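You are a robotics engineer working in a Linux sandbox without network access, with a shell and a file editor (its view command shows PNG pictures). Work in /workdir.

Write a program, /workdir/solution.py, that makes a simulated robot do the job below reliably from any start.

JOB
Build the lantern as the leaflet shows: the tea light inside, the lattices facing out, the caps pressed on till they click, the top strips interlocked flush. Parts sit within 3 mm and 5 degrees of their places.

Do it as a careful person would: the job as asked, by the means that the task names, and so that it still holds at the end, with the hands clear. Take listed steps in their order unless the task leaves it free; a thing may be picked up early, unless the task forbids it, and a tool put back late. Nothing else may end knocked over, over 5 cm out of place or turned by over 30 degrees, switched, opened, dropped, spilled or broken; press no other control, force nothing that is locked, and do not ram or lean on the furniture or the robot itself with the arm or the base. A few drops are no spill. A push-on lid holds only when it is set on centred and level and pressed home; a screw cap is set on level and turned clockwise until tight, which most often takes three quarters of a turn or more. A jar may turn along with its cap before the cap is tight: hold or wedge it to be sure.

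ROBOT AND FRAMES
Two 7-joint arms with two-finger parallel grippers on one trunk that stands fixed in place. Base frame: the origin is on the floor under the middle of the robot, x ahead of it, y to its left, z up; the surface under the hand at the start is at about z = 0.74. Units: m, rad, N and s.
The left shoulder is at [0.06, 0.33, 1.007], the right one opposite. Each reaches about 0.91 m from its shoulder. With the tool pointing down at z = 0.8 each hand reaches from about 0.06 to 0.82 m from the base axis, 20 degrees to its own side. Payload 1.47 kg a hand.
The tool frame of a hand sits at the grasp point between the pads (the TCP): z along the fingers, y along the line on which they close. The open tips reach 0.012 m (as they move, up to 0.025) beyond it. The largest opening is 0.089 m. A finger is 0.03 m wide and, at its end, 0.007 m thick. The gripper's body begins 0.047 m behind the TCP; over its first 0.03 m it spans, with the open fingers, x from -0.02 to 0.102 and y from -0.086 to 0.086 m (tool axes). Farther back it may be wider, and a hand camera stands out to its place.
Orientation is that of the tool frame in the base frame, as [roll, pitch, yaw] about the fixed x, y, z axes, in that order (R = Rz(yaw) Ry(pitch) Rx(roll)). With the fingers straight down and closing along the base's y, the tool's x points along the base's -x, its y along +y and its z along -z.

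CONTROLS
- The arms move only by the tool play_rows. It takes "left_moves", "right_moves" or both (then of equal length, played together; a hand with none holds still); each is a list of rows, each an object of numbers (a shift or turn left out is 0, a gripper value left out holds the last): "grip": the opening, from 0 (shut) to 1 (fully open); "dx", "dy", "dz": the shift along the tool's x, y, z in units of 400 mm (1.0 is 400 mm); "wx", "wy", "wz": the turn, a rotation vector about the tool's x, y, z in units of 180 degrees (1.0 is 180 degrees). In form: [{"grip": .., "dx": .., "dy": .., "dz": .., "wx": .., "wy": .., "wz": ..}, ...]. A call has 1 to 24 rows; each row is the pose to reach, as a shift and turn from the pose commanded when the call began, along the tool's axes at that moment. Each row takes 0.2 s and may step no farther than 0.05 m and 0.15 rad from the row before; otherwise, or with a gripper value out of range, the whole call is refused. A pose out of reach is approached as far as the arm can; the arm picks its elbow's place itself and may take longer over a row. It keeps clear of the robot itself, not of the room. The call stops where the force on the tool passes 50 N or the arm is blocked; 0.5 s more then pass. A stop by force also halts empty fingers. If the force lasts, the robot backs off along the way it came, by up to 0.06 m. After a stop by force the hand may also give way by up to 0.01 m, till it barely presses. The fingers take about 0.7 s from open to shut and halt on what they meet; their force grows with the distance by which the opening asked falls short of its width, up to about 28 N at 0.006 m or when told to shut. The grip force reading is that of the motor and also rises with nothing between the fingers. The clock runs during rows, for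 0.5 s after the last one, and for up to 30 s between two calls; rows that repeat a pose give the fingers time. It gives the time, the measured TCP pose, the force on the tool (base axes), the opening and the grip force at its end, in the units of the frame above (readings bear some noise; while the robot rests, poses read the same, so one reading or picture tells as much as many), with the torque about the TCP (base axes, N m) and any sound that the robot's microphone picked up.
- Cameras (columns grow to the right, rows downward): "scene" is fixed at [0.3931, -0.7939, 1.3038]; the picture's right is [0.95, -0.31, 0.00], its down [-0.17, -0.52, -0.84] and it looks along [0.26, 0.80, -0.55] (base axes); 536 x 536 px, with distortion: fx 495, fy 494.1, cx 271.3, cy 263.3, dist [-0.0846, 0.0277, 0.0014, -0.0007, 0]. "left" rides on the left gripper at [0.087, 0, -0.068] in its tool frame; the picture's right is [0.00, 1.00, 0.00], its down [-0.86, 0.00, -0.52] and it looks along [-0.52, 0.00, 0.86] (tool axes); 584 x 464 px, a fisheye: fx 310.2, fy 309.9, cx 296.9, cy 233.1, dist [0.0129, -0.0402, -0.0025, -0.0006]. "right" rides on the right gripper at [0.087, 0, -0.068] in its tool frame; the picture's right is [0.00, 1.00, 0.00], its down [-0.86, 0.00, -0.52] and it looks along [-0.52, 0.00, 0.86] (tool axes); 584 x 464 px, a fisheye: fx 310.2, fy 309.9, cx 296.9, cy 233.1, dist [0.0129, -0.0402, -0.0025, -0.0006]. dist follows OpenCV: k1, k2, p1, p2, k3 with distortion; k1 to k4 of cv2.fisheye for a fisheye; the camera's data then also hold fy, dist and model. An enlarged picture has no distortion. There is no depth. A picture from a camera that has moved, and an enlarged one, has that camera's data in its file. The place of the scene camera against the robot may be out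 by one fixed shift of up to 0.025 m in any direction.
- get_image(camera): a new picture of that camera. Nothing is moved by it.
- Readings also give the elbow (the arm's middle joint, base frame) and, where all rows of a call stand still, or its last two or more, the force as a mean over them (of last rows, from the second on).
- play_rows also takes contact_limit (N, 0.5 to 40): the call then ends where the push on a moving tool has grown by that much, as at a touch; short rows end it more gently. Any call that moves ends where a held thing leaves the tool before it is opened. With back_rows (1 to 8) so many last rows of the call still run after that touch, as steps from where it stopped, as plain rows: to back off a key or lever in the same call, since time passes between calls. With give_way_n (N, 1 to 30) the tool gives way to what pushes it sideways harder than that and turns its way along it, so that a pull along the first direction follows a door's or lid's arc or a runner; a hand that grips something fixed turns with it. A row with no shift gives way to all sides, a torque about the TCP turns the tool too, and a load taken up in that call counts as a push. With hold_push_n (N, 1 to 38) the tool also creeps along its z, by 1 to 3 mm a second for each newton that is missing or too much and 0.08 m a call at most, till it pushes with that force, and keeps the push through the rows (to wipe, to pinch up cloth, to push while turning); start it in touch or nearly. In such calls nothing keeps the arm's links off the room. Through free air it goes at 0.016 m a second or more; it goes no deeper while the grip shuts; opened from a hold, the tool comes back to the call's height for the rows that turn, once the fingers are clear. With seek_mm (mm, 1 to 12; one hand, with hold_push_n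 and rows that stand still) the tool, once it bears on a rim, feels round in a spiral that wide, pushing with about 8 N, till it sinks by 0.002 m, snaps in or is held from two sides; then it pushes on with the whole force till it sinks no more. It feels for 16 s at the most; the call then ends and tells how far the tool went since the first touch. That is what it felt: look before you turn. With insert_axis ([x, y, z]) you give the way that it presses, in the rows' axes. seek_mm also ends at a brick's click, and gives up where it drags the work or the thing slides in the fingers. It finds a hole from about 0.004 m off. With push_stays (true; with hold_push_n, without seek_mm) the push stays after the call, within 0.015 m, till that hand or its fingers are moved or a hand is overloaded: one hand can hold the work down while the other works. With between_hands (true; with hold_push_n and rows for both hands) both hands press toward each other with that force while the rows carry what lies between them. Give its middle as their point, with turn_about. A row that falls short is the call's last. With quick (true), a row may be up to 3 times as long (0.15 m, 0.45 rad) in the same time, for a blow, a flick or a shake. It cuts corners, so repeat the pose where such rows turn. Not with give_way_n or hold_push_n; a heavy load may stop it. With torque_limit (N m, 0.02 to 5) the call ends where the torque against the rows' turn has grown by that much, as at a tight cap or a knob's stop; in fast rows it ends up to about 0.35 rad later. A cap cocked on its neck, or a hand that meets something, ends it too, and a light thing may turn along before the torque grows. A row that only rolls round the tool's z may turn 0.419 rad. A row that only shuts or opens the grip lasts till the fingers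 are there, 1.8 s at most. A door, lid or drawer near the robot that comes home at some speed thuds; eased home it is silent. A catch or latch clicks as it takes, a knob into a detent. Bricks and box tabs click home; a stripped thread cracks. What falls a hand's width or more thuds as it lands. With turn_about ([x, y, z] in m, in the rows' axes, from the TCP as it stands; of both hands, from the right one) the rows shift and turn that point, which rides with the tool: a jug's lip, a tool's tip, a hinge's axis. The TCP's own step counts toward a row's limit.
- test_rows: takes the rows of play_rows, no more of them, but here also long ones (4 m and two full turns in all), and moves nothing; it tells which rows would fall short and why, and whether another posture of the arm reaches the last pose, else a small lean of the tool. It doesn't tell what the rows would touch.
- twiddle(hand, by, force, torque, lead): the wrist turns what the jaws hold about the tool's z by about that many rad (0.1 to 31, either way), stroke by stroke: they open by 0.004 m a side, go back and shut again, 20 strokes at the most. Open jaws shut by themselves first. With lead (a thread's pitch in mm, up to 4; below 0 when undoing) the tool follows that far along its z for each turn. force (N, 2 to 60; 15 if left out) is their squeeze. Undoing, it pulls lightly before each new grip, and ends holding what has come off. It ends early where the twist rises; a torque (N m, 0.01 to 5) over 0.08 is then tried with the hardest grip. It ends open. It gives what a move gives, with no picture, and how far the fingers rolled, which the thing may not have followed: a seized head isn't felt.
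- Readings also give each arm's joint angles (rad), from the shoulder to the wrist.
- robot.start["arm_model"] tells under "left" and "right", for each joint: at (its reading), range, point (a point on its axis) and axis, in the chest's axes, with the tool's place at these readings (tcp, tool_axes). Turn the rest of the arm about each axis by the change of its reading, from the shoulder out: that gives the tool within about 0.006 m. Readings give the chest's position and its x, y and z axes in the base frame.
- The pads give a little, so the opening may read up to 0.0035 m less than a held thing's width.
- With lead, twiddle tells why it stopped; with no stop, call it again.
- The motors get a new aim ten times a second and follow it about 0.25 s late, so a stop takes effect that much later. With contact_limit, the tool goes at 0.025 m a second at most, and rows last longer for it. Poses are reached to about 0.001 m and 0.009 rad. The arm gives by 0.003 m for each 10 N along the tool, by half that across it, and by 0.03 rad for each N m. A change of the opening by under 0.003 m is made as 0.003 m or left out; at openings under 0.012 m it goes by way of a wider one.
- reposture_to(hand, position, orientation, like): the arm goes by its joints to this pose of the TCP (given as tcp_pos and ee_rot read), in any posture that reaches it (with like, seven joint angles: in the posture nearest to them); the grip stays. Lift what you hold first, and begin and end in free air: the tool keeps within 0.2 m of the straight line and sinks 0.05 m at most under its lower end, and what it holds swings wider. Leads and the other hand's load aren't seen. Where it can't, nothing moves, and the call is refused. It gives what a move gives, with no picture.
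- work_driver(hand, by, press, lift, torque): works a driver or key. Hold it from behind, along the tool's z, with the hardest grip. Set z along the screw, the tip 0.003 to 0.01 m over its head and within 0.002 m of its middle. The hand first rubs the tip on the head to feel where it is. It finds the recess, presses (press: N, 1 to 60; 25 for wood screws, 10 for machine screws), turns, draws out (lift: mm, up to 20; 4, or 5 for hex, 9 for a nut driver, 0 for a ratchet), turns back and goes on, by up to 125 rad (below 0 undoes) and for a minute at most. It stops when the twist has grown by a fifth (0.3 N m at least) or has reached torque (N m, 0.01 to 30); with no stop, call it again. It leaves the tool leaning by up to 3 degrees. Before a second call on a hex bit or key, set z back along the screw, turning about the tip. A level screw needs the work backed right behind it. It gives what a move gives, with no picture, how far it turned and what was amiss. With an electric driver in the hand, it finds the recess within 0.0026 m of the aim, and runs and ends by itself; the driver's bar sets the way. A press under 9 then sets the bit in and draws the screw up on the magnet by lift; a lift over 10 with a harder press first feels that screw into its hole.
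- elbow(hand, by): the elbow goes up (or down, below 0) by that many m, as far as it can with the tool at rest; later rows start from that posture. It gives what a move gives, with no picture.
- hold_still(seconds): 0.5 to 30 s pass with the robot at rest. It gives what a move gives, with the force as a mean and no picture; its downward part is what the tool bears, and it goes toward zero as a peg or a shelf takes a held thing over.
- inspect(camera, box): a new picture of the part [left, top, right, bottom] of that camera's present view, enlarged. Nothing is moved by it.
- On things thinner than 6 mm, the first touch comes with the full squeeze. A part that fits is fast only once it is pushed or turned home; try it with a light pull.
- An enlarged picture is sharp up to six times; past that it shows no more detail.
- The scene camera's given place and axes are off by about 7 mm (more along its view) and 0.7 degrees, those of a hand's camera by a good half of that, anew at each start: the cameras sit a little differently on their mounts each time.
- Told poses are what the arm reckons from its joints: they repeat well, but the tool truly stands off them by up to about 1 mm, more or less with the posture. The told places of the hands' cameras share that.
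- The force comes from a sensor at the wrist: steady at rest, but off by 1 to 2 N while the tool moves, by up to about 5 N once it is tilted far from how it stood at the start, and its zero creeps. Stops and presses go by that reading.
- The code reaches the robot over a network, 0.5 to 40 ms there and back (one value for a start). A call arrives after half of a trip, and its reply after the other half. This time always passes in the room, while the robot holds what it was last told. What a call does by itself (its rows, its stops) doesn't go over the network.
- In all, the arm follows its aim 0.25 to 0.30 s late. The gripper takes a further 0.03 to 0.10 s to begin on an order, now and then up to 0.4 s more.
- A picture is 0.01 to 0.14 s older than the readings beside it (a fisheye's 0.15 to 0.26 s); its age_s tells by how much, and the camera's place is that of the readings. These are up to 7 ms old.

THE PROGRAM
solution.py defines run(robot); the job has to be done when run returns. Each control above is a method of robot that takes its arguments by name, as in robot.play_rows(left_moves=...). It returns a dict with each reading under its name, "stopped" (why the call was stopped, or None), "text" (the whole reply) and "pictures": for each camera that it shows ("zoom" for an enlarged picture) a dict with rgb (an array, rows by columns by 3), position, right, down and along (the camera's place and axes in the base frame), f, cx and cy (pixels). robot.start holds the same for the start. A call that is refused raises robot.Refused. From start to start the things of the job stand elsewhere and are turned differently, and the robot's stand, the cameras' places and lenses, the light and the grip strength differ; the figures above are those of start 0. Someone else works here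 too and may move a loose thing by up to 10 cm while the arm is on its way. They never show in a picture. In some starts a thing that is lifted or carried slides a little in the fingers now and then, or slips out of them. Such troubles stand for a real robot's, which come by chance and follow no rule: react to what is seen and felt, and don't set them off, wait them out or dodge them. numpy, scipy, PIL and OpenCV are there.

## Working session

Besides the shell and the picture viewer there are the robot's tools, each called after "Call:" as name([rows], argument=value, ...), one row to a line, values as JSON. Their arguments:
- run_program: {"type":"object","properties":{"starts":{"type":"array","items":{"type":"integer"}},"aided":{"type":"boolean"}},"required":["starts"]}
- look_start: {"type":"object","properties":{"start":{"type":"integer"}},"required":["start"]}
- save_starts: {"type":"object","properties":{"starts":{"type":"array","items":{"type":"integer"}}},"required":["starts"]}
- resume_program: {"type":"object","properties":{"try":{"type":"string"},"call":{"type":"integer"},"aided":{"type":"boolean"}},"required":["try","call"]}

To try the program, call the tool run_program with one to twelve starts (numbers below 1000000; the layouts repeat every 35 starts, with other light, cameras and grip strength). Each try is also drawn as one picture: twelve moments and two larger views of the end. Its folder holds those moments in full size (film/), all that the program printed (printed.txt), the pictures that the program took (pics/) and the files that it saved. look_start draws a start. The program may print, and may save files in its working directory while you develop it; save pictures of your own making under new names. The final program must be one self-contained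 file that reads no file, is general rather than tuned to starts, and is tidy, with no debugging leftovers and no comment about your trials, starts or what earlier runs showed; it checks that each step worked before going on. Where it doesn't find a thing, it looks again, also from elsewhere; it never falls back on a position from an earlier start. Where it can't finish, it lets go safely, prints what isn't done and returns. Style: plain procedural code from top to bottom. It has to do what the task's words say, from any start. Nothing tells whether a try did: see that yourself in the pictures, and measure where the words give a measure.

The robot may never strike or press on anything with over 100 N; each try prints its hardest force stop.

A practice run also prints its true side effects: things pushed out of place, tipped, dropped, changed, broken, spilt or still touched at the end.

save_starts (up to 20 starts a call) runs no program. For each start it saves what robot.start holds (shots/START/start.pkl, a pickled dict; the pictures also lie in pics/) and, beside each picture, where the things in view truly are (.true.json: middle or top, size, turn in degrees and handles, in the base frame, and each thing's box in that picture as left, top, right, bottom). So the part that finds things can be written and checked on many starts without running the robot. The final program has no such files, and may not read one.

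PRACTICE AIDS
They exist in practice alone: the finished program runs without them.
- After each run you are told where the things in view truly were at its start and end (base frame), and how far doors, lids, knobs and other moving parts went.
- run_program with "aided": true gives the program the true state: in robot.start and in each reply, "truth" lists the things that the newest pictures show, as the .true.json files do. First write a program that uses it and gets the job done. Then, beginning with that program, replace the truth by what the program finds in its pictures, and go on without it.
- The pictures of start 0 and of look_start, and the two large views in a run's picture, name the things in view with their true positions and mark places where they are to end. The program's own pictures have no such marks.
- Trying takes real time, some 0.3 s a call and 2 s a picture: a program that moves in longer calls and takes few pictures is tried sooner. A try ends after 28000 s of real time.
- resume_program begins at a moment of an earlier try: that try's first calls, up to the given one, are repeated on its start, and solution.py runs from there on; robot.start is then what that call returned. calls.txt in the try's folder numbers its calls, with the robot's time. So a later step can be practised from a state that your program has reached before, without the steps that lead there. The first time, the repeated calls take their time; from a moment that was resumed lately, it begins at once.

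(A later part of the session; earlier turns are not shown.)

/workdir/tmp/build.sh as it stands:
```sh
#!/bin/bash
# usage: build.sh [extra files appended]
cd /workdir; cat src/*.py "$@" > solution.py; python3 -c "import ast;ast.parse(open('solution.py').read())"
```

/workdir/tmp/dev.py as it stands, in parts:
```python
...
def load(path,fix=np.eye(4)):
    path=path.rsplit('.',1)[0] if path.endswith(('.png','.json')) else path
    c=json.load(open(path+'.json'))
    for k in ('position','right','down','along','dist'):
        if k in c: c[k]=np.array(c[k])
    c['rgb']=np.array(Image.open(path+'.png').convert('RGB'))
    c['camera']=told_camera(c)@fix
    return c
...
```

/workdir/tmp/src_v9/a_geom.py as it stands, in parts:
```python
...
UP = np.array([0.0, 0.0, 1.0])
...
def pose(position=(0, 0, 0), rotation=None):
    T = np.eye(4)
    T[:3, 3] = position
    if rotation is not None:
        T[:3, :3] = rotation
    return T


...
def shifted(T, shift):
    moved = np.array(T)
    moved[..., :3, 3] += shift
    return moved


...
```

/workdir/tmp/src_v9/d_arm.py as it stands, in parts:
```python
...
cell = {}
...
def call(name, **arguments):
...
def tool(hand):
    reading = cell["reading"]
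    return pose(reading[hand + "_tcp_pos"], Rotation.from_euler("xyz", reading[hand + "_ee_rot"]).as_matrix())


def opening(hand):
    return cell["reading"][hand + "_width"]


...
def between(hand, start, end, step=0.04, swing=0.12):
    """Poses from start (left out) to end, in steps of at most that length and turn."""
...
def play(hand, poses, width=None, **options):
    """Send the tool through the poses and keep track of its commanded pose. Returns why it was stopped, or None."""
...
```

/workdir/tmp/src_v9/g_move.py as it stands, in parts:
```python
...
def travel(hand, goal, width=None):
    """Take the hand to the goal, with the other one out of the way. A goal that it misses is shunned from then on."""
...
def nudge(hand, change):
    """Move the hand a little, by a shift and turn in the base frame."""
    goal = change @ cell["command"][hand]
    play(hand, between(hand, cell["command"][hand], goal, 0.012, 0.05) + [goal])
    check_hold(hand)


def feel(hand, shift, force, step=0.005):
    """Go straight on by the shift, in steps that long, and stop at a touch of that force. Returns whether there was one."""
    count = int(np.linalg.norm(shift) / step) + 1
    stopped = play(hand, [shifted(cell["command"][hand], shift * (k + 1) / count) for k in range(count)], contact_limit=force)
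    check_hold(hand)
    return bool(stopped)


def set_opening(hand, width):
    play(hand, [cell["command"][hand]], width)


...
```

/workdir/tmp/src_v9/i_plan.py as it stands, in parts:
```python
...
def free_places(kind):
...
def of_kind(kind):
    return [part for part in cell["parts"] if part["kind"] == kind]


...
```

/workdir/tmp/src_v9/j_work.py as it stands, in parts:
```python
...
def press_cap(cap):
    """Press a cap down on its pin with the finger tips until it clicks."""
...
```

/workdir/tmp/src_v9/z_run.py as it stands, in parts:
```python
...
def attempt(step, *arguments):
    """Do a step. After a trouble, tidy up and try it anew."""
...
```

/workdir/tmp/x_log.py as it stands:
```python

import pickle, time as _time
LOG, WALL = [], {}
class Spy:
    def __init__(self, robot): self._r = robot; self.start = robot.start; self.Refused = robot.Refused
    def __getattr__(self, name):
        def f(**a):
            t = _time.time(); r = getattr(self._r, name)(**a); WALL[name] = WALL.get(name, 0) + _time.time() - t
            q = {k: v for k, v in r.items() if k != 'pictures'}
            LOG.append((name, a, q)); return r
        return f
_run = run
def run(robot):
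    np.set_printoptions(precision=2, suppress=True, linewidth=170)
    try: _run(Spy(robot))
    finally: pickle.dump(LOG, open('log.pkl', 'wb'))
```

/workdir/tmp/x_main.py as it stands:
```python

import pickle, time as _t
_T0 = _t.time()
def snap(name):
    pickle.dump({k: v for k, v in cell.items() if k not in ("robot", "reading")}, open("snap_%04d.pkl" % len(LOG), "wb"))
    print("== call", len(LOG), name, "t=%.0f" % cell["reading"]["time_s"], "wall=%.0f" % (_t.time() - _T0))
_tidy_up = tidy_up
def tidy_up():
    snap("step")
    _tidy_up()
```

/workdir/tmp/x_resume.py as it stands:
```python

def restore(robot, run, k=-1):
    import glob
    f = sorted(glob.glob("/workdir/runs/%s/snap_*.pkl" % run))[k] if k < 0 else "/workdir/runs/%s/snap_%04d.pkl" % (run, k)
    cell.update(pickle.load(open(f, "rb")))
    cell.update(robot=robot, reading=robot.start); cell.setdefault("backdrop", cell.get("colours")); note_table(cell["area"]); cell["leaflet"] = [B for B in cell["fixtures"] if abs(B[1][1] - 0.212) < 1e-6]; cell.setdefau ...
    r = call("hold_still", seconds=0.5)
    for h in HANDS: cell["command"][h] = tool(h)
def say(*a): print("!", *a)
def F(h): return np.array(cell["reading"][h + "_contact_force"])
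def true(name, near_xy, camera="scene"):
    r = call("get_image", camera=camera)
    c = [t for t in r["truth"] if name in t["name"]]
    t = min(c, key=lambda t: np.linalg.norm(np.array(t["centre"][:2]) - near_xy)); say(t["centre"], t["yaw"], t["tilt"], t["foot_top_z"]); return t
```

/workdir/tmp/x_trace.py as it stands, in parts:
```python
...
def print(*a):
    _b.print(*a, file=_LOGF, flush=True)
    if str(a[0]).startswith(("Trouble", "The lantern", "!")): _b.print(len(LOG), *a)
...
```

```bash
cd /workdir && python - <<'EOF'
import pickle,numpy as np
L=pickle.load(open('runs/043_start332/log.pkl','rb'))
for n,(name,a,q) in enumerate(L):
    if 334<=n<=347 or 471<=n<=498:
        h='left' if 'left_moves' in a or a.get('hand')=='left' or a.get('camera')=='left' else 'right'
        mv=a.get(h+'_moves')
        print(n,name,h,{k:v for k,v in a.items() if 'moves' not in k},len(mv or []),q.get('heard'),q.get(h+'_tcp_pos'),q.get(h+'_contact_force'),q.get(h+'_width'), (q.get('stopped') or '')[:40])
print(L[343][2]['text'][:600])
EOF
awk '/== call 3[0-4][0-9]/,/== call 357/' runs/043_start332/trace.txt | cut -c1-140 | tail -42 | head -30; sed -n 345,365p src/j_work.py
```

```text
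334 play_rows right {'contact_limit': 5} 6 None [0.5789, -0.2088, 0.7704] [0.1, 0.4, 0.0] 0.034 
335 play_rows right {} 1 None [0.5789, -0.2088, 0.7703] [-0.1, 0.2, 0.0] 0.0196 
336 play_rows right {'contact_limit': 10} 2 None [0.5792, -0.2087, 0.7811] [0.1, 0.1, 0.2] 0.0196 
337 play_rows right {} 18 None [0.3887, 0.1518, 0.952] [0.1, 0.0, 0.0] 0.0196 
338 inspect right {'camera': 'right', 'box': [198, 145, 419, 366]} 0 None None None None 
339 play_rows right {} 2 None [0.3894, 0.1534, 0.9496] [-0.1, 0.0, 0.3] 0.0196 
340 inspect right {'camera': 'right', 'box': [197, 144, 422, 368]} 0 None None None None 
341 play_rows right {} 2 None [0.3894, 0.1534, 0.9498] [0.0, 0.0, 0.0] 0.0196 
342 play_rows right {'contact_limit': 3} 12 None [0.3896, 0.1538, 0.9327] [-0.1, -0.1, 0.8] 0.0196 stopped in row 11 (right hand): the forc
343 play_rows right {} 1 snap [0.3896, 0.1538, 0.9327] [0.0, 0.0, 0.4] 0.034 
344 play_rows right {} 5 None [0.3888, 0.1535, 0.9728] [-0.2, 0.1, 0.0] 0.034 
345 inspect right {'camera': 'right', 'box': [208, 130, 407, 329]} 0 None None None None 
346 play_rows right {} 21 None [0.3292, -0.5999, 1.1203] [-0.2, 0.0, 0.1] 0.034 
347 play_rows left {} 24 None [0.4579, -0.0356, 0.8085] [-0.2, 0.4, -0.8] 0.0336 
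471 inspect left {'camera': 'left', 'box': [181, 112, 439, 370]} 0 None None None None 
472 play_rows left {} 2 None [0.5335, 0.2123, 0.958] [-0.3, 0.7, -0.3] 0.0 
473 play_rows left {'contact_limit': 18} 4 None [0.5347, 0.2119, 0.9452] [-0.8, 1.0, 6.1] 0.0 
474 play_rows left {'contact_limit': 18} 1 None [0.5358, 0.2116, 0.945] [-1.5, 0.9, 12.1] 0.0 
475 play_rows left {'contact_limit': 18} 1 snap [0.5364, 0.2109, 0.9441] [-1.9, 1.4, 15.4] 0.0 
476 play_rows left {} 5 None [0.5337, 0.2118, 0.9708] [-0.5, 0.8, -0.4] 0.0 
477 play_rows left {} 4 None [0.4906, 0.1116, 0.9695] [-0.4, 0.9, -0.6] 0.0 
478 inspect left {'camera': 'left', 'box': [161, 89, 449, 378]} 0 None None None None 
479 play_rows left {} 2 None [0.4919, 0.1094, 0.958] [-0.4, 0.7, -0.4] 0.0 
480 play_rows left {'contact_limit': 18} 4 None [0.4931, 0.1097, 0.9452] [-0.8, 1.1, 6.5] 0.0 
481 play_rows left {'contact_limit': 18} 1 None [0.4944, 0.1088, 0.9453] [-1.3, 1.6, 12.3] 0.0 
482 play_rows left {'contact_limit': 18} 1 snap [0.4945, 0.1086, 0.9441] [-1.7, 2.0, 15.8] 0.0 
483 play_rows left {} 5 None [0.4917, 0.1097, 0.9707] [-0.5, 0.7, -0.6] 0.0 
484 play_rows left {} 4 None [0.3892, 0.1523, 0.969] [-0.4, 0.7, -0.7] 0.0 
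485 inspect left {'camera': 'left', 'box': [182, 110, 440, 368]} 0 None None None None 
486 play_rows left {} 2 None [0.3902, 0.1518, 0.9579] [-0.5, 0.6, -0.6] 0.0 
487 play_rows left {'contact_limit': 18} 4 None [0.3914, 0.1511, 0.9454] [-1.0, 1.0, 6.7] 0.0 
488 play_rows left {'contact_limit': 18} 1 None [0.3921, 0.1507, 0.9455] [-1.4, 1.3, 11.9] 0.0 
489 play_rows left {'contact_limit': 18} 1 None [0.3933, 0.1504, 0.9453] [-1.9, 1.6, 18.5] 0.0 
490 play_rows left {} 5 None [0.3903, 0.1518, 0.9717] [-0.3, 0.9, -0.6] 0.0 
491 play_rows left {} 4 None [0.4319, 0.2538, 0.9696] [-0.5, 0.7, -0.4] 0.0 
492 inspect left {'camera': 'left', 'box': [184, 111, 440, 368]} 0 None None None None 
493 play_rows left {} 3 None [0.4323, 0.2525, 0.9582] [-0.3, 0.8, -0.4] 0.0 
494 play_rows left {'contact_limit': 18} 4 None [0.4338, 0.2526, 0.9453] [-1.2, 0.7, 7.2] 0.0 
495 play_rows left {'contact_limit': 18} 1 None [0.4343, 0.2521, 0.9451] [-1.3, 1.0, 12.9] 0.0 
496 play_rows left {'contact_limit': 18} 1 snap [0.4348, 0.2522, 0.9442] [-1.9, 0.5, 16.4] 0.0 
497 play_rows left {} 5 None [0.4319, 0.2526, 0.9714] [-0.2, 0.7, -0.6] 0.0 
498 play_rows left {} 11 None [0.3297, 0.5998, 1.1208] [-0.4, 0.5, -0.7] 0.0 
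time_s: 677.9
left_tcp_pos: [0.3297, 0.5997, 1.1191]
left_ee_rot: [3.14, 0.002, 0.696]
left_contact_force: [-0.2, 0.3, -0.7]
left_mean force: [-0.17, 0.37, -0.83]
left_moment: [-0.07, -0.01, -0.03]
left_width: 0.0336
left_finger_force: 0.1
left_joint angles: [-0.632, -0.312, -0.126, 1.92, -0.037, 1.534, -0.054]
left_elbow: [0.0231, 0.3108, 1.3018]
right_tcp_pos: [0.3896, 0.1538, 0.9327]
right_ee_rot: [3.14, -0.002, -0.392]
right_contact_force: [0.0, 0.0, 0.4]
right_mean force: [0.01, 0.09, 0.45]
right_moment: [0.0, -0.01, 0.02]
right_width: 0.034
right_finger_force: 0.0
right_joint angles: [1.
== call 313 step t=626 wall=863
    #57 cap m=0.87 [ 0.31 -0.91  1.03  0.01 -0.   -0.  ]
  width 0.0196 [-0.1, 0.3, -0.5] 24.6
cap left 2
  unwind left [-1.32 -0.35  0.43  1.92  0.14  1.54 -0.22] 1.0
    #58 lantern m=0.87 [ 0.41 -0.34  0.87 -0.06 -0.11 -0.36]
    #58 lantern m=0.90 [ 0.15 -0.04 -0.13 -0.12  0.03 -0.15]
    #58 cap m=1.00 [ 0.98  0.86 -0.15 -0.06  0.05 -0.  ]
  align [-0.94 -0.09 -5.04 -2.9   6.02 -0.  ]
  down 3 2.2 [-0.4, 0.3, 0.1]
    #59 lantern m=0.87 [-0.23 -0.44  0.42 -0.   -0.04  0.06]
    #59 lantern m=0.91 [ 0.03 -0.06 -0.09  0.01 -0.04 -0.09]
    #59 cap m=0.94 [-0.44  0.47  2.22  0.01 -0.15  0.  ]
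  seat 0.94 [-0.44  0.47  2.22  0.01 -0.15  0.  ]
== call 330 step t=655 wall=900
    #60 cap m=0.82 [ 1.77  0.38  2.61  0.09  0.03 -0.  ]
  width 0.0196 [-0.1, 0.2, 0.0] 24.8
cap right 0
    #61 lantern m=0.97 [0.33 1.24 1.16 0.03 0.03 0.17]
    #61 lantern m=0.99 [-0.01  0.08  0.15  0.05 -0.01 -0.14]
    #61 cap m=0.99 [ 0.53  0.44 -0.45 -0.04  0.01  0.  ]
  align [-0.9   1.55 -2.31  0.99  3.18  0.  ]
    #62 lantern m=0.96 [ 0.23  0.02  1.39  0.    0.01 -0.08]
    #62 lantern m=0.94 [-0.05  0.11  0.17  0.01 -0.03 -0.17]
    #62 cap m=1.00 [ 0.77  0.2  -0.69 -0.01  0.    0.  ]
  align [-0.45 -0.24  0.    0.71  2.41  0.  ]
  down 3 2.5 [-0.1, -0.1, 0.8]
    #63 lantern m=0.99 [-0.47 -0.15  1.12  0.   -0.01 -0.11]
    #63 lantern m=0.99 [ 0.    0.05  0.13  0.04 -0.06 -0.08]
    #63 cap m=0.92 [-0.2   0.52  1.82  0.06  0.01 -0.  ]

def plan_fit(part, others=None, choices=None, hands=HANDS):
    """How to take a part straight to a free place, or None."""
    return plan(part, free_seats(part["kind"]), approach_height(part["kind"]), others, choices, hands)


def fit_held(hand, target):
    """Put the held part into the free place of that number."""
    part, snaps = cell["held"][hand], cell["snaps"]
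    name, seat = free_places(part["kind"])[target]
    print(part["kind"], hand, name)
    insert(hand, seat)
    let_go(hand)
    check_seat(hand, part, seat)
    part.update(place=name, seat=seat, pose=the_base()["pose"] @ seat, clicked=cell["snaps"] > snaps)


def fit_part(part, chosen):
    """Take a part to its place as plan_fit() has chosen; then see how those lie that leant on it."""
    leaning = [other for other in cell["parts"] if other is not part and "seat" not in other and not upright(other)
               and gaps([np.eye(4)], solid(part), solid(other))[0] < 0.002]
```

```bash
cd /workdir && cat > tmp/t54.py <<'EOF'
import pickle,numpy as np,glob,collections
kinds=collections.Counter(); odd=[]; forces=[]; runs=0; sink=[]; per=collections.defaultdict(list)
for f in sorted(glob.glob('runs/0[2-4]*/log.pkl')):
    try: L=pickle.load(open(f,'rb'))
    except Exception: continue
    runs+=1
    for n,(name,a,q) in enumerate(L):
        if q.get('heard'):
            kinds[str(q['heard'])[:40]]+=1
            if 'snap' in str(q['heard']):
                h='left' if 'left_moves' in a or a.get('hand')=='left' else 'right'
                F=q.get(h+'_contact_force',[0,0,0])[2]
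                if a.get('contact_limit')==18 and F>8:
                    forces.append(F); per[f].append(F); sink.append(1000*(L[n-1][2][h+'_tcp_pos'][2]-q[h+'_tcp_pos'][2]))
                else: odd.append((f[5:-8],n,name,a.get('contact_limit'),F,q.get(h+'_width'),L[n-1][2].get(h+'_width'),q.get(h+'_tcp_pos')))
print(runs,kinds); print(len(forces),np.percentile(forces,[0,5,25,50,75,95,100]), np.percentile(sink,[0,1,5,25,50,75,95,100]).round(1))
print(len(odd))
for o in odd[:40]: print(o)
EOF
python tmp/t54.py
```

```text
113 Counter({'snap': 260, 'thud': 125, 'thud, thud': 10})
231 [ 9.2  14.25 16.   17.1  18.35 20.15 21.8 ] [ 0.3  0.4  0.7  0.9  1.   1.1  1.2 10.3]
29
('020_start100', 263, 'play_rows', None, -0.1, 0.0335, 0.0195, [0.5761, -0.0271, 0.9324])
('020_start76', 323, 'play_rows', None, -0.1, 0.0338, 0.0202, [0.4912, 0.1348, 0.9312])
('020_start79', 318, 'play_rows', None, 1.1, 0.0335, 0.0195, [0.454, 0.0598, 0.932])
('020_start80', 274, 'play_rows', None, 0.3, 0.0337, 0.0197, [0.5851, 0.0042, 0.9306])
('020_start80', 291, 'play_rows', None, -0.1, 0.0337, 0.0197, [0.6203, 0.1079, 0.9358])
('020_start97', 260, 'play_rows', None, -0.3, 0.0339, 0.0198, [0.5212, 0.1174, 0.9325])
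('023_start106', 317, 'play_rows', 18, 6.1, 0.0, 0.0, [0.6876, 0.185, 0.9458])
('023_start111', 265, 'play_rows', None, -0.1, 0.0337, 0.0196, [0.5054, 0.0523, 0.9367])
('023_start130', 330, 'play_rows', 18, 8.0, 0.0, 0.0, [0.6182, 0.1331, 0.9453])
('023_start130', 351, 'play_rows', 18, 5.0, 0.0, 0.0, [0.6208, 0.0242, 0.9453])
('023_start131', 276, 'play_rows', None, 0.1, 0.0336, 0.0195, [0.6864, 0.2048, 0.9317])
('029_start38', 573, 'play_rows', None, -0.6, 0.034, 0.0196, [0.607, -0.013, 0.932])
('032_start151', 592, 'play_rows', None, -0.1, 0.0339, 0.0199, [0.5297, 0.1125, 0.9322])
('032_start153', 622, 'play_rows', None, 2.4, 0.0335, 0.0202, [0.4378, 0.1376, 0.9365])
('032_start153', 638, 'play_rows', None, 1.9, 0.0338, 0.0202, [0.4902, 0.0457, 0.9301])
('032_start157', 782, 'play_rows', None, 0.7, 0.0337, 0.0195, [0.493, 0.1005, 0.9358])
('034_start143', 481, 'play_rows', 18, 7.3, 0.0, 0.0, [0.6093, -0.0136, 0.9472])
('034_start147', 501, 'play_rows', 18, 7.1, 0.0, 0.0, [0.5845, 0.1469, 0.9453])
('034_start154', 486, 'play_rows', None, 0.8, 0.0341, 0.02, [0.4946, 0.0548, 0.9309])
('034_start155', 563, 'play_rows', None, 0.4, 0.0336, 0.0197, [0.5587, 0.1526, 0.9331])
('034_start180', 516, 'play_rows', 18, 6.8, 0.0, 0.0, [0.6229, 0.1093, 0.9454])
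('037_start282', 595, 'play_rows', None, 0.3, 0.0343, 0.0201, [0.5126, 0.2465, 0.9346])
('037_start283', 435, 'play_rows', None, 0.6, 0.034, 0.02, [0.4994, -0.0207, 0.9326])
('037_start285', 434, 'play_rows', None, -0.1, 0.034, 0.02, [0.4858, 0.0302, 0.9316])
('037_start293', 800, 'play_rows', None, -0.1, 0.0336, 0.0197, [0.5881, 0.1026, 0.9333])
('043_start328', 459, 'play_rows', None, 0.0, 0.034, 0.0199, [0.5858, 0.1198, 0.932])
('043_start329', 464, 'play_rows', None, 0.8, 0.0335, 0.0196, [0.592, 0.1764, 0.932])
('043_start330', 404, 'play_rows', None, 0.6, 0.0337, 0.0197, [0.5567, 0.1534, 0.9323])
('043_start332', 343, 'play_rows', None, 0.4, 0.034, 0.0196, [0.3896, 0.1538, 0.9327])
```

```bash
cd /workdir && cat > tmp/t55.py <<'EOF'
import pickle,numpy as np,glob,collections
for f in sorted(glob.glob('runs/0[2-4]*/log.pkl')):
    try: L=pickle.load(open(f,'rb'))
    except Exception: continue
    rel=[]; presses=[]
    for n,(name,a,q) in enumerate(L):
        h='left' if 'left_moves' in a or a.get('hand')=='left' else 'right'
        if 'snap' in str(q.get('heard')) and a.get('contact_limit')!=18: rel.append((n,np.array(q[h+'_tcp_pos']),L[n-1][2][h+'_contact_force'][2]))
        if a.get('contact_limit')==18:
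            if not presses or presses[-1][-1][0]!=n-1: presses.append([])
            presses[-1].append((n,np.array(q[h+'_tcp_pos']),q[h+'_contact_force'][2],'snap' in str(q.get('heard'))))
    if not rel: continue
    print(f[5:-8], [(n,round(p[2],4),F) for n,p,F in rel])
    for P in presses:
        mark=any(np.linalg.norm(p[:2]-P[0][1][:2])<0.02 for _,p,_ in rel)
        print('   ','*' if mark else ' ',' '.join('%.1f/%.0f%s'%(1000*(p[2]-0.94),F,'S' if s else '') for _,p,F,s in P))
EOF
python tmp/t55.py | cut -c1-130
```

```text
020_start100 [(263, np.float64(0.9324), 0.3)]
    * 5.5/5 5.3/10 5.3/14 5.3/18
      5.5/6 5.3/11 5.2/15 4.5/17S
      5.6/9 5.5/13 4.4/18S
      5.4/11 5.3/15 4.5/18S
020_start76 [(323, np.float64(0.9312), 0.5)]
      5.3/9 5.0/14 4.3/17S
      5.1/10 5.1/14 4.1/17S
      5.2/9 5.1/13 4.8/18S
    * 5.3/10 5.1/16
020_start79 [(318, np.float64(0.932), 1.5)]
    * 5.3/8 5.4/11 5.4/16
      5.2/6 5.1/10 4.9/14 3.9/17S
      5.0/8 5.2/12 4.7/16S
      5.3/9 5.2/14 4.0/17S
020_start80 [(274, np.float64(0.9306), 0.6), (291, np.float64(0.9358), 0.5)]
      5.3/8 5.2/13 4.0/16S
    * 5.4/5 5.3/10 5.2/14 5.1/19
      5.2/8 5.2/13 4.3/17S
    * 5.2/8 5.3/12 5.3/17
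020_start97 [(260, np.float64(0.9325), 0.3)]
    * 5.8/8 5.7/13 5.6/19
      5.5/8 5.3/14 4.5/19S
      5.5/8 5.4/14 4.3/18S
      5.7/7 5.3/12 4.3/17S
023_start111 [(265, np.float64(0.9367), 0.3)]
    * 5.8/8 5.6/14 5.5/19
      5.4/9 5.2/13 4.5/16S
      5.4/8 5.3/12 4.8/16S
      5.4/8 4.9/14 4.3/19S
023_start131 [(276, np.float64(0.9317), 0.8)]
      5.8/8 5.7/13 4.3/17S
      5.4/7 5.2/12 4.2/14S 4.1/20
    * 5.5/8 5.4/12 5.3/17
      5.3/8 5.2/13 4.3/16S
029_start38 [(573, np.float64(0.932), 0.9)]
      5.5/6 5.3/10 4.6/14S 4.3/18
      5.6/8 5.3/12 4.4/15S 4.5/19
      5.4/8 5.2/12 4.4/16S
    * 5.5/5 5.4/10 5.5/13 5.5/17
032_start151 [(592, np.float64(0.9322), 0.4)]
      5.0/7 4.9/12 3.9/18S
    * 5.0/10 4.9/14 4.9/19
      5.1/7 4.8/14 4.0/17S
      5.2/8 5.0/13 4.0/16S
032_start153 [(622, np.float64(0.9365), 2.9), (638, np.float64(0.9301), 2.3)]
      5.5/9 5.2/14 4.2/20S
    * 5.5/13 5.6/19
    * 5.4/10 5.8/15
      5.3/9 5.3/13 4.2/16S
032_start157 [(782, np.float64(0.9358), 1.3)]
      5.6/7 5.6/11 4.7/14S 4.4/19
    * 5.7/9 5.9/13 5.8/19
      5.6/10 5.4/14 4.7/18S
      5.5/8 5.5/14 4.6/18S
034_start154 [(486, np.float64(0.9309), 1.2)]
    * 5.6/9 5.8/13 5.4/20
      5.5/8 5.3/14 4.5/17S
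      5.6/7 5.3/11 5.3/15 4.3/19S
      5.6/8 5.4/15 4.4/20S
034_start155 [(563, np.float64(0.9331), 1.1)]
      5.4/8 5.3/13 4.3/17S
      5.6/9 5.3/14 4.3/18S
      5.4/6 5.2/10 5.2/15 4.3/18S
    * 5.8/7 5.5/11 5.7/17
037_start282 [(595, np.float64(0.9346), 0.6)]
    * 5.9/11 6.0/16
      5.7/9 5.6/14 4.5/18S
      5.8/10 4.5/14S 4.4/20
      5.7/10 4.8/14S 4.7/22
037_start283 [(435, np.float64(0.9326), 1.2)]
    * 5.5/7 5.3/11 5.3/15 5.4/20
      5.1/8 5.2/13 4.2/16S
      5.3/5 5.2/9 5.2/13 4.2/15S
      5.5/7 5.3/10 4.0/13S 4.1/18
037_start285 [(434, np.float64(0.9316), 0.6)]
    * 5.3/10 5.3/16
      5.2/6 5.1/12 4.0/14S 4.3/20
      5.4/7 5.3/11 5.0/15 4.1/18S
      5.2/9 4.9/13 4.0/19S
037_start293 [(800, np.float64(0.9333), 0.5)]
      5.9/6 5.9/11 5.7/16 4.7/20S
    * 5.7/6 5.7/9 5.7/14 5.6/18
      5.8/6 5.8/10 5.5/15 4.6/18S
      5.9/5 5.9/10 5.7/14 4.8/19S
043_start328 [(459, np.float64(0.932), 0.5)]
      6.1/8 6.0/13 4.8/18S
      6.2/9S 6.3/15
      5.9/10 6.0/14 5.0/18S
    * 6.1/8 6.3/12 6.2/17
043_start329 [(464, np.float64(0.932), 1.8)]
      5.7/9 5.3/14 4.5/18S
      5.6/10 5.5/15 4.5/18S
      5.6/9 5.4/13 4.5/17S
    * 5.9/8 5.5/12 5.7/18
043_start330 [(404, np.float64(0.9323), 0.8)]
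      5.7/6 5.6/10 4.5/13S 4.9/18
      5.8/7 5.6/11 4.9/13S 4.9/19
    * 5.9/7 5.7/12 5.7/18
      5.6/6 5.4/11 5.2/15 4.3/19S
043_start332 [(343, np.float64(0.9327), 0.8)]
      5.2/6 5.0/12 4.1/15S
      5.2/6 5.3/12 4.1/16S
    * 5.4/7 5.5/12 5.3/18
      5.3/7 5.1/13 4.2/16S
```

```bash
cd /workdir && ls runs/043_start332/snap_03* runs/043_start332/snap_04* | tr '\n' ' ' | sed 's#runs/043_start332/##g'; cat src/d_arm.py; cat > tmp/r1.py <<'EOF'
def run(robot):
    restore(robot, "043_start332", 346)
    cap = [p for p in of_kind("cap") if "seat" in p and np.linalg.norm(p["pose"][:2, 3] - (0.39, 0.153)) < 0.01][0]
    hand = "right"
    T = pose((0.3896, 0.1538, 0.9327), Rotation.from_euler("xyz", [3.14, -0.002, -0.392]).as_matrix())
    def rep(tag): say(tag, (1000 * tool(hand)[2, 3]).round(1), F(hand), round(opening(hand), 4), cell["reading"].get("heard"), (cell["reading"]["stopped"] or "")[:40])
    def pull():
        travel(hand, shifted(T, UP * 0.04), 0.034)
        play(hand, between(hand, cell["command"][hand], T, 0.005, 0.05) + [T]); rep("at cap")
        set_opening(hand, 0); rep("gripped")
        for k in range(6):
            s = play(hand, [shifted(cell["command"][hand], UP * 0.001)] * 2); rep("pull")
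            if F(hand)[2] < -4.5: break
        play(hand, [T] * 2); rep("back")
        set_opening(hand, 0.034); rep("opened")
        nudge(hand, pose(UP * 0.04))
    pull()
    travel(hand, shifted(T, UP * 0.04), 0)
    feel(hand, -UP * 0.035, 4); rep("touch")
    for k in range(12):
        feel(hand, -UP * 0.0035, 18); rep("press")
        if F(hand)[2] > 40: break
    nudge(hand, pose(UP * 0.05))
    pull()
EOF
bash tmp/build.sh tmp/x_main.py tmp/x_trace.py tmp/x_log.py tmp/x_resume.py tmp/r1.py
```

```text
snap_0313.pkl snap_0330.pkl snap_0346.pkl snap_0357.pkl snap_0434.pkl snap_0452.pkl snap_0468.pkl snap_0477.pkl snap_0484.pkl snap_0491.pkl snap_0498.pkl 

# ---------------------------------------------------------------- the arms

HANDS = ("left", "right")
DOWN = np.diag([-1.0, 1.0, -1.0])
FULL_OPENING = 0.0888
UPPER_ARM, FOREARM, FOREARM_BEND, WRIST_OFFSET, WRIST_TO_TCP = 0.2977, 0.351, 0.2225, 0.0763, 0.2467

# What is known of the robot and the table; filled in by begin() and kept up to date as the work goes on.
cell = {}


class Trouble(Exception):
    """A step did not work out."""


def call(name, **arguments):
    try:
        reply = getattr(cell["robot"], name)(**arguments)
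    except cell["robot"].Refused as refusal:
        raise Trouble("%s was refused: %s" % (name, refusal))
    if "left_tcp_pos" in reply:
        cell["reading"] = reply
    cell["snaps"] += str(reply.get("heard")).count("snap")
    return reply


def other_hand(hand):
    return HANDS[hand == "left"]


def tool(hand):
    reading = cell["reading"]
    return pose(reading[hand + "_tcp_pos"], Rotation.from_euler("xyz", reading[hand + "_ee_rot"]).as_matrix())


def opening(hand):
    return cell["reading"][hand + "_width"]


def aim(position, yaw, lean=(0.0, 0.0)):
    """A tool pose: fingers down, turned by yaw, then leant so that they point along lean (rad) as well."""
    return pose(position, turn((lean[1], -lean[0], 0)) @ turn(UP * yaw) @ DOWN)


def yaw_and_lean(hand, T):
    """The reverse of aim(). The yaw is counted so that the wrist's stop is never crossed between two poses."""
    fingers = T[:3, 2]
    lean = unit(fingers[:2]) * np.arccos(np.clip(-fingers[2], -1, 1))
    yaw = yaw_of(turn((-lean[1], lean[0], 0)) @ T[:3, :3] @ DOWN)
    out = T[:3, 3] - WRIST_TO_TCP * fingers - cell["shoulder"][hand]
    bearing = np.arctan2(out[1], out[0])
    return bearing + (yaw - bearing) % (2 * np.pi), lean


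def arm_posture(hand, poses):
    """For tool poses: the middle of the wrist, the way from there to the tool's axis, and the angle from fingers to forearm."""
    fingers = poses[..., :3, 2]
    out = poses[..., :3, 3] - WRIST_TO_TCP * fingers - cell["shoulder"][hand]
    across = unit(out - dot(out, fingers)[..., None] * fingers)
    out = out - WRIST_OFFSET * across
    stretch = np.linalg.norm(out, axis=-1)
    at_wrist = np.arccos(np.clip((FOREARM ** 2 + stretch ** 2 - UPPER_ARM ** 2) / (2 * FOREARM * stretch), -1, 1))
    return cell["shoulder"][hand] + out, across, np.arctan2(dot(out, across), dot(out, fingers)) - at_wrist


def ease(hand, poses):
    """How far the arm is from its limits at these tool poses: below 0 is too near them, 1 or more is comfortable."""
    wrist, across, slope = arm_posture(hand, poses)
    stretch = np.linalg.norm(wrist - cell["shoulder"][hand], axis=-1)
    roll_room = np.arccos(np.clip(-dot(poses[..., :3, 0], across), -1, 1))
    elbow_room = np.linalg.norm(wrist - cell["shoulder"][other_hand(hand)], axis=-1)
    misses = [np.linalg.norm((poses - T) * (0.15, 0.15, 0.15, 1), axis=(-2, -1)) / 0.02 - 2 for T in cell["missed"][hand]]
    return np.min([(0.642 - stretch) / 0.06, (stretch - 0.2) / 0.06, (slope - FOREARM_BEND - 0.15) / 0.4,
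                   (roll_room - 0.75) / 0.5, (wrist[..., 0] - 0.17) / 0.06, (elbow_room - 0.25) / 0.06] + misses, axis=0)


def between(hand, start, end, step=0.04, swing=0.12):
    """Poses from start (left out) to end, in steps of at most that length and turn."""
    (yaw0, lean0), (yaw1, lean1) = yaw_and_lean(hand, start), yaw_and_lean(hand, end)
    shift = end[:3, 3] - start[:3, 3]
    count = max(1, int(np.ceil(max(np.linalg.norm(shift) / step, (abs(yaw1 - yaw0) + np.linalg.norm(lean1 - lean0)) / swing))))
    return [aim(start[:3, 3] + f * shift, yaw0 + f * (yaw1 - yaw0), lean0 + f * (lean1 - lean0))
            for f in np.arange(1, count + 1) / count]


def play(hand, poses, width=None, **options):
    """Send the tool through the poses and keep track of its commanded pose. Returns why it was stopped, or None."""
    for first in range(0, len(poses), 24):
        chunk, start = poses[first:first + 24], cell["command"][hand]
        steps = [to_vector(inverse(start) @ T) / ([0.4] * 3 + [np.pi] * 3) for T in chunk]
        rows = [dict(zip(("dx", "dy", "dz", "wx", "wy", "wz"), step.tolist())) for step in steps]
        if width is not None:
            rows[0]["grip"] = float(np.clip(width / FULL_OPENING, 0, 1))
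        stopped = call("play_rows", **{hand + "_moves": rows}, **options)["stopped"]
        cell["command"][hand] = chunk[-1]
        if stopped:
            way = unit(chunk[-1][:3, 3] - start[:3, 3])
            on_line = shifted(start, way * dot(tool(hand)[:3, 3] - start[:3, 3], way))
            cell["command"][hand] = on_line if "line" in stopped else tool(hand)
            return stopped
    return None
```

Call:
resume_program(try="043_start332", call=346)

```text
start 332: the program ran to its end; ended at 722 s after 38 calls; force stops 0; side effects: none; picture: runs/044_start332/film.png
truly, at the start (base frame, m): 
truly, at the end (base frame, m): 
0 ! at cap 932.5 [-0.3  0.1  0.3] 0.034 None 
0 ! gripped 932.6 [ 0.  -0.3  0.4] 0.0196 None 
0 ! pull 933.2 [ 0.  -0.1  0.3] 0.0196 None 
0 ! pull 934.0 [ 0.  -0.2  0.1] 0.0196 None 
0 ! pull 935.1 [ 0.1 -0.1 -1. ] 0.0196 None 
0 ! pull 936.3 [-0.1  0.1 -1.1] 0.0196 None 
0 ! pull 937.3 [-0.1  0.  -1.1] 0.0196 None 
0 ! pull 938.7 [ 0.   0.1 -0.8] 0.0196 None 
0 ! back 932.6 [-0.3  0.  -0.1] 0.0196 None 
0 ! opened 932.6 [0.2 0.1 0.5] 0.034 None 
0 ! touch 945.7 [-0.4  0.   1.3] 0.0 None stopped in row 8 (right hand): the force
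0 ! press 945.6 [ 0.  -0.5  4.8] 0.0 None 
0 ! press 945.8 [-0.5 -0.5  9.4] 0.0 None 
0 ! press 945.7 [-0.9 -0.3 12.9] 0.0 None 
0 ! press 945.6 [-0.9 -0.5 17.5] 0.0 None 
0 ! press 945.7 [-1.1 -1.1 21.2] 0.0 None 
0 ! press 945.5 [-1.8 -1.9 26.1] 0.0 None 
0 ! press 945.4 [-2.9 -3.6 30.3] 0.0 None 
0 ! press 945.6 [-3.8 -5.4 35.6] 0.0 None 
0 ! press 945.5 [-4.6 -7.3 39.8] 0.0 None 
0 ! press 945.5 [-6.5 -9.9 45.4] 0.0 None 
0 ! at cap 932.5 [-0.3  0.3  0.4] 0.034 None 
0 ! gripped 932.5 [-0.1  0.2  0.5] 0.0196 None 
0 ! pull 933.4 [-0.3  0.1  0.7] 0.0196 None 
0 ! pull 934.1 [-0.3  0.   0.5] 0.0196 None 
0 ! pull 935.2 [-0.2 -0.1 -0.6] 0.0196 None 
0 ! pull 936.3 [-0.4  0.2 -0.8] 0.0196 None 
0 ! pull 937.3 [-0.1  0.2 -0.5] 0.0196 None 
0 ! pull 938.3 [-0.3  0.1 -0.4] 0.0196 None 
0 ! back 932.6 [0.  0.3 0.2] 0.0196 None 
0 ! opened 932.6 [0.  0.5 0.3] 0.034 None
```

```bash
cd /workdir && cat > tmp/r1.py <<'EOF'
def run(robot):
    restore(robot, "043_start332", 346)
    hand = "right"
    def rep(tag): say(tag, (1000 * tool(hand)[2, 3]).round(1), F(hand), round(opening(hand), 4), cell["reading"].get("heard"), (cell["reading"]["stopped"] or "")[:40])
    def truth(xy, full=False):
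        r = call("get_image", camera=hand); ts = r["truth"]; r = call("get_image", camera="scene"); ts = ts + r["truth"]
        seen = set()
        for t in ts:
            if any(w in t["name"] for w in ("cap", "post", "frame")) and (np.linalg.norm(np.array(t["centre"][:2]) - xy) < 0.02 or "frame" in t["name"]) and t["name"] not in seen:
                seen.add(t["name"]); say("   ", t if full and "cap" in t["name"] else (t["name"], t["centre"], t["tilt"], t["foot_top_z"]))
    def pull(T):
        travel(hand, shifted(T, UP * 0.04), 0.034); truth(T[:2, 3], True)
        play(hand, between(hand, cell["command"][hand], T, 0.005, 0.05) + [T])
        set_opening(hand, 0); rep("gripped")
        for k in range(5):
            s = play(hand, [shifted(cell["command"][hand], UP * 0.001)] * 2)
        rep("pull"); truth(T[:2, 3])
        play(hand, [T] * 2); rep("back")
        set_opening(hand, 0.034); rep("opened")
        nudge(hand, pose(UP * 0.04))
    R = Rotation.from_euler("xyz", [3.14, -0.002, -0.392]).as_matrix()
    pull(pose((0.3896, 0.1538, 0.9327), R))
    cap = [p for p in of_kind("cap") if "seat" in p and np.linalg.norm(p["pose"][:2, 3] - (0.49, 0.11)) < 0.01]
    say([p["pose"][:3, 3] for p in of_kind("cap") if "seat" in p])
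    if cap:
        T = pose(np.r_[cap[0]["pose"][:2, 3], 0.9327], R)
        say("not clicked"); pull(T)
        press_cap(cap[0])
        say("clicked"); pull(shifted(T, -UP * 0.001))
EOF
bash tmp/build.sh tmp/x_main.py tmp/x_trace.py tmp/x_log.py tmp/x_resume.py tmp/r1.py
```

```text
(no output)
```

Call:
resume_program(try="043_start332", call=346, aided=true)

```text
start 332: the program ran to its end; ended at 693 s after 16 calls; force stops 0; side effects: none; picture: runs/045_start332/film.png
truly, at the start (base frame, m): 
truly, at the end (base frame, m): 
0 ! gripped 932.9 [0.  0.1 0.6] 0.0196 None 
0 ! pull 937.5 [ 0.   0.1 -0.8] 0.0196 None 
0 ! back 932.9 [ 0.1 -0.1  0. ] 0.0196 None 
0 ! opened 932.9 [0.1 0.  0.4] 0.034 None 
0 ! [array([0.533718  , 0.21220338, 0.90119866]), array([0.38973026, 0.15331764, 0.90119866])]
```

```bash
cd /workdir && ls runs/045_start332/pics | tail -12; python - <<'EOF'
import pickle
L=pickle.load(open('runs/045_start332/log.pkl','rb'))
for name,a,q in L:
    if name=='get_image': print(a, [t['name'] for t in q.get('truth',[])])
EOF
```

```text
391_zoom.json
391_zoom.png
394_right.json
394_right.png
395_scene.json
395_scene.png
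403_right.json
403_right.png
404_scene.json
404_scene.pngTraceback (most recent call last):
  File "<stdin>", line 2, in <module>
FileNotFoundError: [Errno 2] No such file or directory: 'runs/045_start332/log.pkl'
```

```bash
cd /workdir && python - <<'EOF'
from PIL import Image
import numpy as np,glob,json
d='runs/045_start332/pics/'
a=[Image.open(d+f).convert('RGB') for f in ('395_scene.png','404_scene.png','394_right.png','403_right.png')]
W=Image.new('RGB',(1168,536+464))
for im,p in zip(a,[(0,0),(584,0),(0,536),(584,536)]): W.paste(im,p)
W.save('tmp/o.png')
print(glob.glob(d+'*true*')[-3:])
EOF
```

```text
[]
```

View /workdir/tmp/o.png

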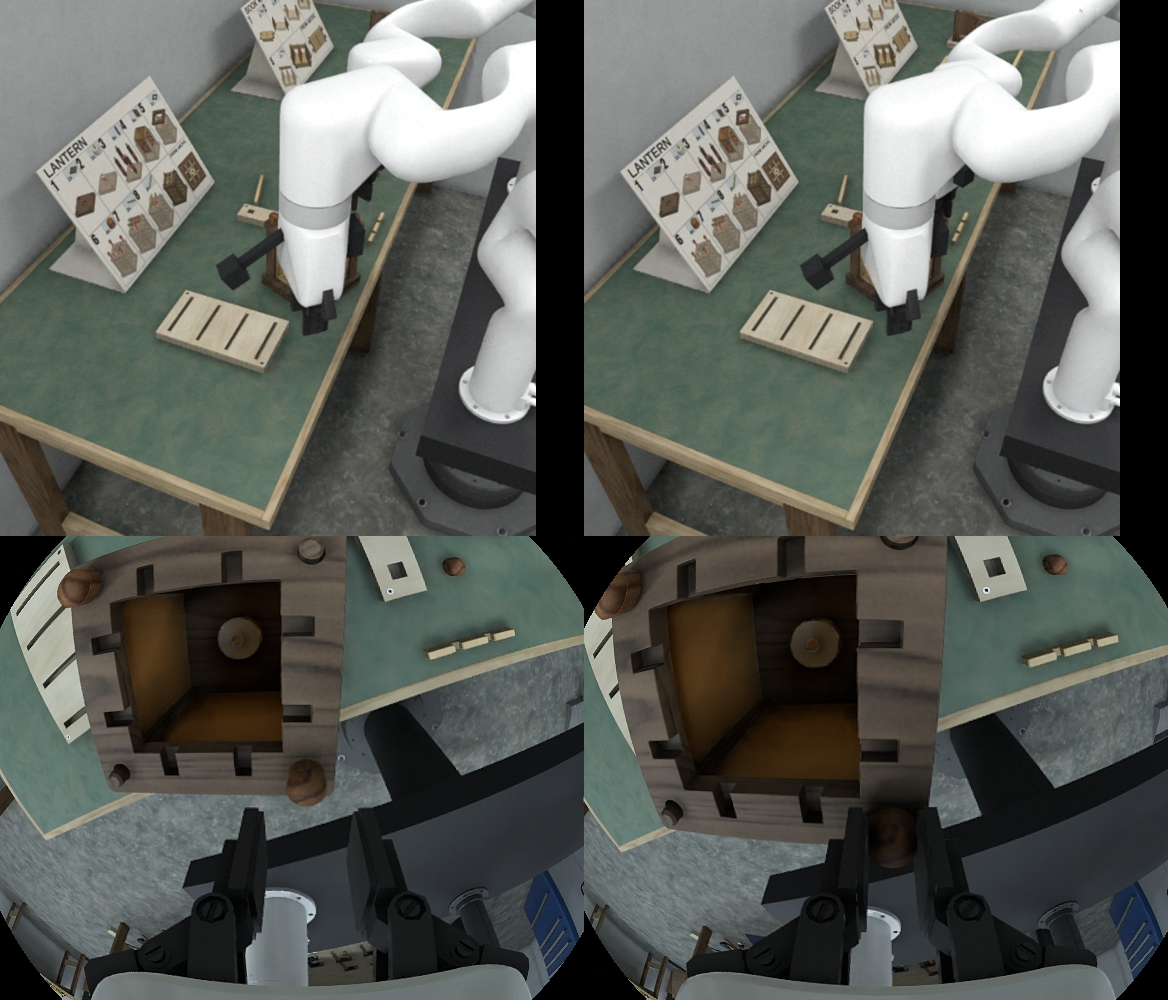

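```bash
cd /workdir && cat > tmp/r1.py <<'EOF'
def rep(hand, tag): say(tag, (1000 * tool(hand)[:3, 3]).round(1), F(hand), round(opening(hand), 4), cell["reading"].get("heard"), (cell["reading"]["stopped"] or "")[:30])
_insert0 = insert
def insert(hand, seat):
    _insert0(hand, seat)
    rep(hand, "down %s lean %.0f" % (hand, np.degrees(np.arccos(-tool(hand)[2, 2]))))
    snaps, start = cell["snaps"], tool(hand)
    for _ in range(12):
        feel(hand, -UP * 0.0035, 18); rep(hand, "  push")
        if F(hand)[2] > (15 if cell["snaps"] > snaps else 36) or (start - tool(hand))[2, 3] > 0.005: break
    nudge(hand, pose(UP * (tool(hand) - cell["command"][hand])[2, 3])); rep(hand, "  eased")
def run(robot):
    np.set_printoptions(precision=1, suppress=True, linewidth=170)
    restore(robot, "043_start332", 313)
    while free_places("cap"): attempt(fit_next, "cap")
    for cap in of_kind("cap"):
        cap["clicked"] = True
        press_cap(cap); rep("left", "pressed")
EOF
bash tmp/build.sh tmp/x_main.py tmp/x_trace.py tmp/x_log.py tmp/x_resume.py tmp/r1.py
```

```text
(no output)
```

Call:
resume_program(try="043_start332", call=313)

```text
start 332: the program ran to its end; ended at 810 s after 127 calls; force stops 0; side effects: none; picture: runs/046_start332/film.png
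truly, at the start (base frame, m): 
truly, at the end (base frame, m): 
0 ! down left lean 0 [532.1 211.5 932.6] [-0.1  0.5 -0.1] 0.0196 None stopped in row 11 (left hand):
0 !   push [533.  211.3 932.5] [-0.6  0.5  4.2] 0.0196 None 
0 !   push [534.3 210.9 932. ] [-1.2  0.4  9.9] 0.0196 None 
0 !   push [534.1 210.8 929.3] [-1.   0.8 10.1] 0.0196 None 
0 !   push [534.8 210.8 927.3] [-1.5  0.5 13.3] 0.0196 None 
0 !   eased [532.1 211.5 927.7] [ 0.3  0.4 -0.1] 0.0196 None 
0 ! down right lean 0 [388.8 152.  932.9] [0.1 0.1 0.7] 0.02 None stopped in row 10 (right hand)
0 !   push [389.4 152.7 932.7] [-0.3 -0.1  4.2] 0.02 None 
0 !   push [389.5 153.7 932.4] [-0.7 -1.   9.3] 0.02 None 
0 !   push [390.  154.  931.4] [-1.4 -0.1 11.4] 0.02 None 
0 !   push [389.4 153.9 927.1] [-0.5 -0.4 10.7] 0.0192 None 
0 !   eased [388.8 152.2 927.5] [0.  0.4 0.9] 0.0192 None 
0 ! down left lean 0 [431.8 255.9 931.8] [-0.2  0.8  0.2] 0.0196 None stopped in row 11 (left hand):
0 !   push [432.3 255.6 931.7] [-0.7  1.   5.3] 0.0196 None 
0 !   push [432.7 255.3 930.9] [-1.   0.9 11.4] 0.0196 None 
0 !   push [433.1 254.8 928.9] [-1.   1.3 13.2] 0.0196 None 
0 !   push [433.5 254.9 926.4] [-1.7  0.9 15.5] 0.0196 None 
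0 !   eased [431.5 256.3 926.6] [0.  0.3 0.6] 0.0196 None 
0 ! down right lean 0 [492.2 110.6 932.3] [ 0.1 -0.1  1.2] 0.02 None stopped in row 11 (right hand)
0 !   push [491.8 110.8 932.2] [ 0.2 -0.4  4.3] 0.02 None 
0 !   push [492.3 111.1 932.1] [-0.5 -0.3  9. ] 0.02 None 
0 !   push [493.  111.5 931.4] [-1.  -0.8 11.5] 0.0196 None 
0 !   push [492.6 111.  927.4] [-0.4 -0.8 11.2] 0.0196 None 
0 !   push [493.1 112.1 926.6] [-2.  -1.2 15.9] 0.0196 None 
0 !   eased [491.  110.2 926.8] [0.  0.3 0.7] 0.0196 None 
0 ! pressed [534.1 211.8 971. ] [-0.3  0.6 -0.5] 0.0 None 
0 ! pressed [491.8 109.6 970. ] [-0.2  0.6 -0.5] 0.0 None 
0 ! pressed [389.9 151.6 971.4] [-0.2  0.7 -0.5] 0.0 None 
0 ! pressed [432.2 253.4 970.7] [-0.4  0.6 -0.6] 0.0 None
```

```bash
cd /workdir && grep -E "press|seat|cap (left|right)" runs/046_start332/trace.txt | cut -c1-100; grep -n "cap" src/b_shapes.py src/i_plan.py | cut -c1-220; grep -i snap runs/046_start332/calls.txt | head
```

```text
cap left 2
  seat 0.9 [-0.2 -0.2  2.6  0.1 -0.2  0. ]
cap right 0
  seat 0.88 [-0.  -0.2  2.7  0.   0.   0. ]
cap left 3
  seat 0.91 [-0.1 -0.1  2.8  0.  -0.   0. ]
cap right 1
  seat 0.92 [-0.3  0.   2.5  0.  -0.1  0. ]
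  press -1.1 6.5 None
  press -1.1 12.4 None
  press -2.1 15.5 snap
! pressed [534.1 211.8 971. ] [-0.3  0.6 -0.5] 0.0 None 
  press 0.1 7.8 None
  press -0.3 12.4 None
  press -1.4 15.6 snap
! pressed [491.8 109.6 970. ] [-0.2  0.6 -0.5] 0.0 None 
  press -0.5 8.2 None
  press -1.1 13.6 None
  press -2.1 17.7 snap
! pressed [389.9 151.6 971.4] [-0.2  0.7 -0.5] 0.0 None 
  press 0.3 8.7 None
  press 0.0 14.4 None
  press -0.9 18.9 snap
! pressed [432.2 253.4 970.7] [-0.4  0.6 -0.6] 0.0 None 
src/b_shapes.py:124:def cap_shape():
src/b_shapes.py:140:          "frame": frame_shape(), "cap": cap_shape(), "lower strip": strip_shape(True), "upper strip": strip_shape(False)}
src/i_plan.py:17:    if kind == "cap":
src/i_plan.py:64:    if kind == "cap":
src/i_plan.py:128:SINK = {"light": 0.006, "post": 0.013, "panel": 0.125, "frame": 0.025, "cap": 0.011, "lower strip": 0.008, "upper strip": 0.016}
```

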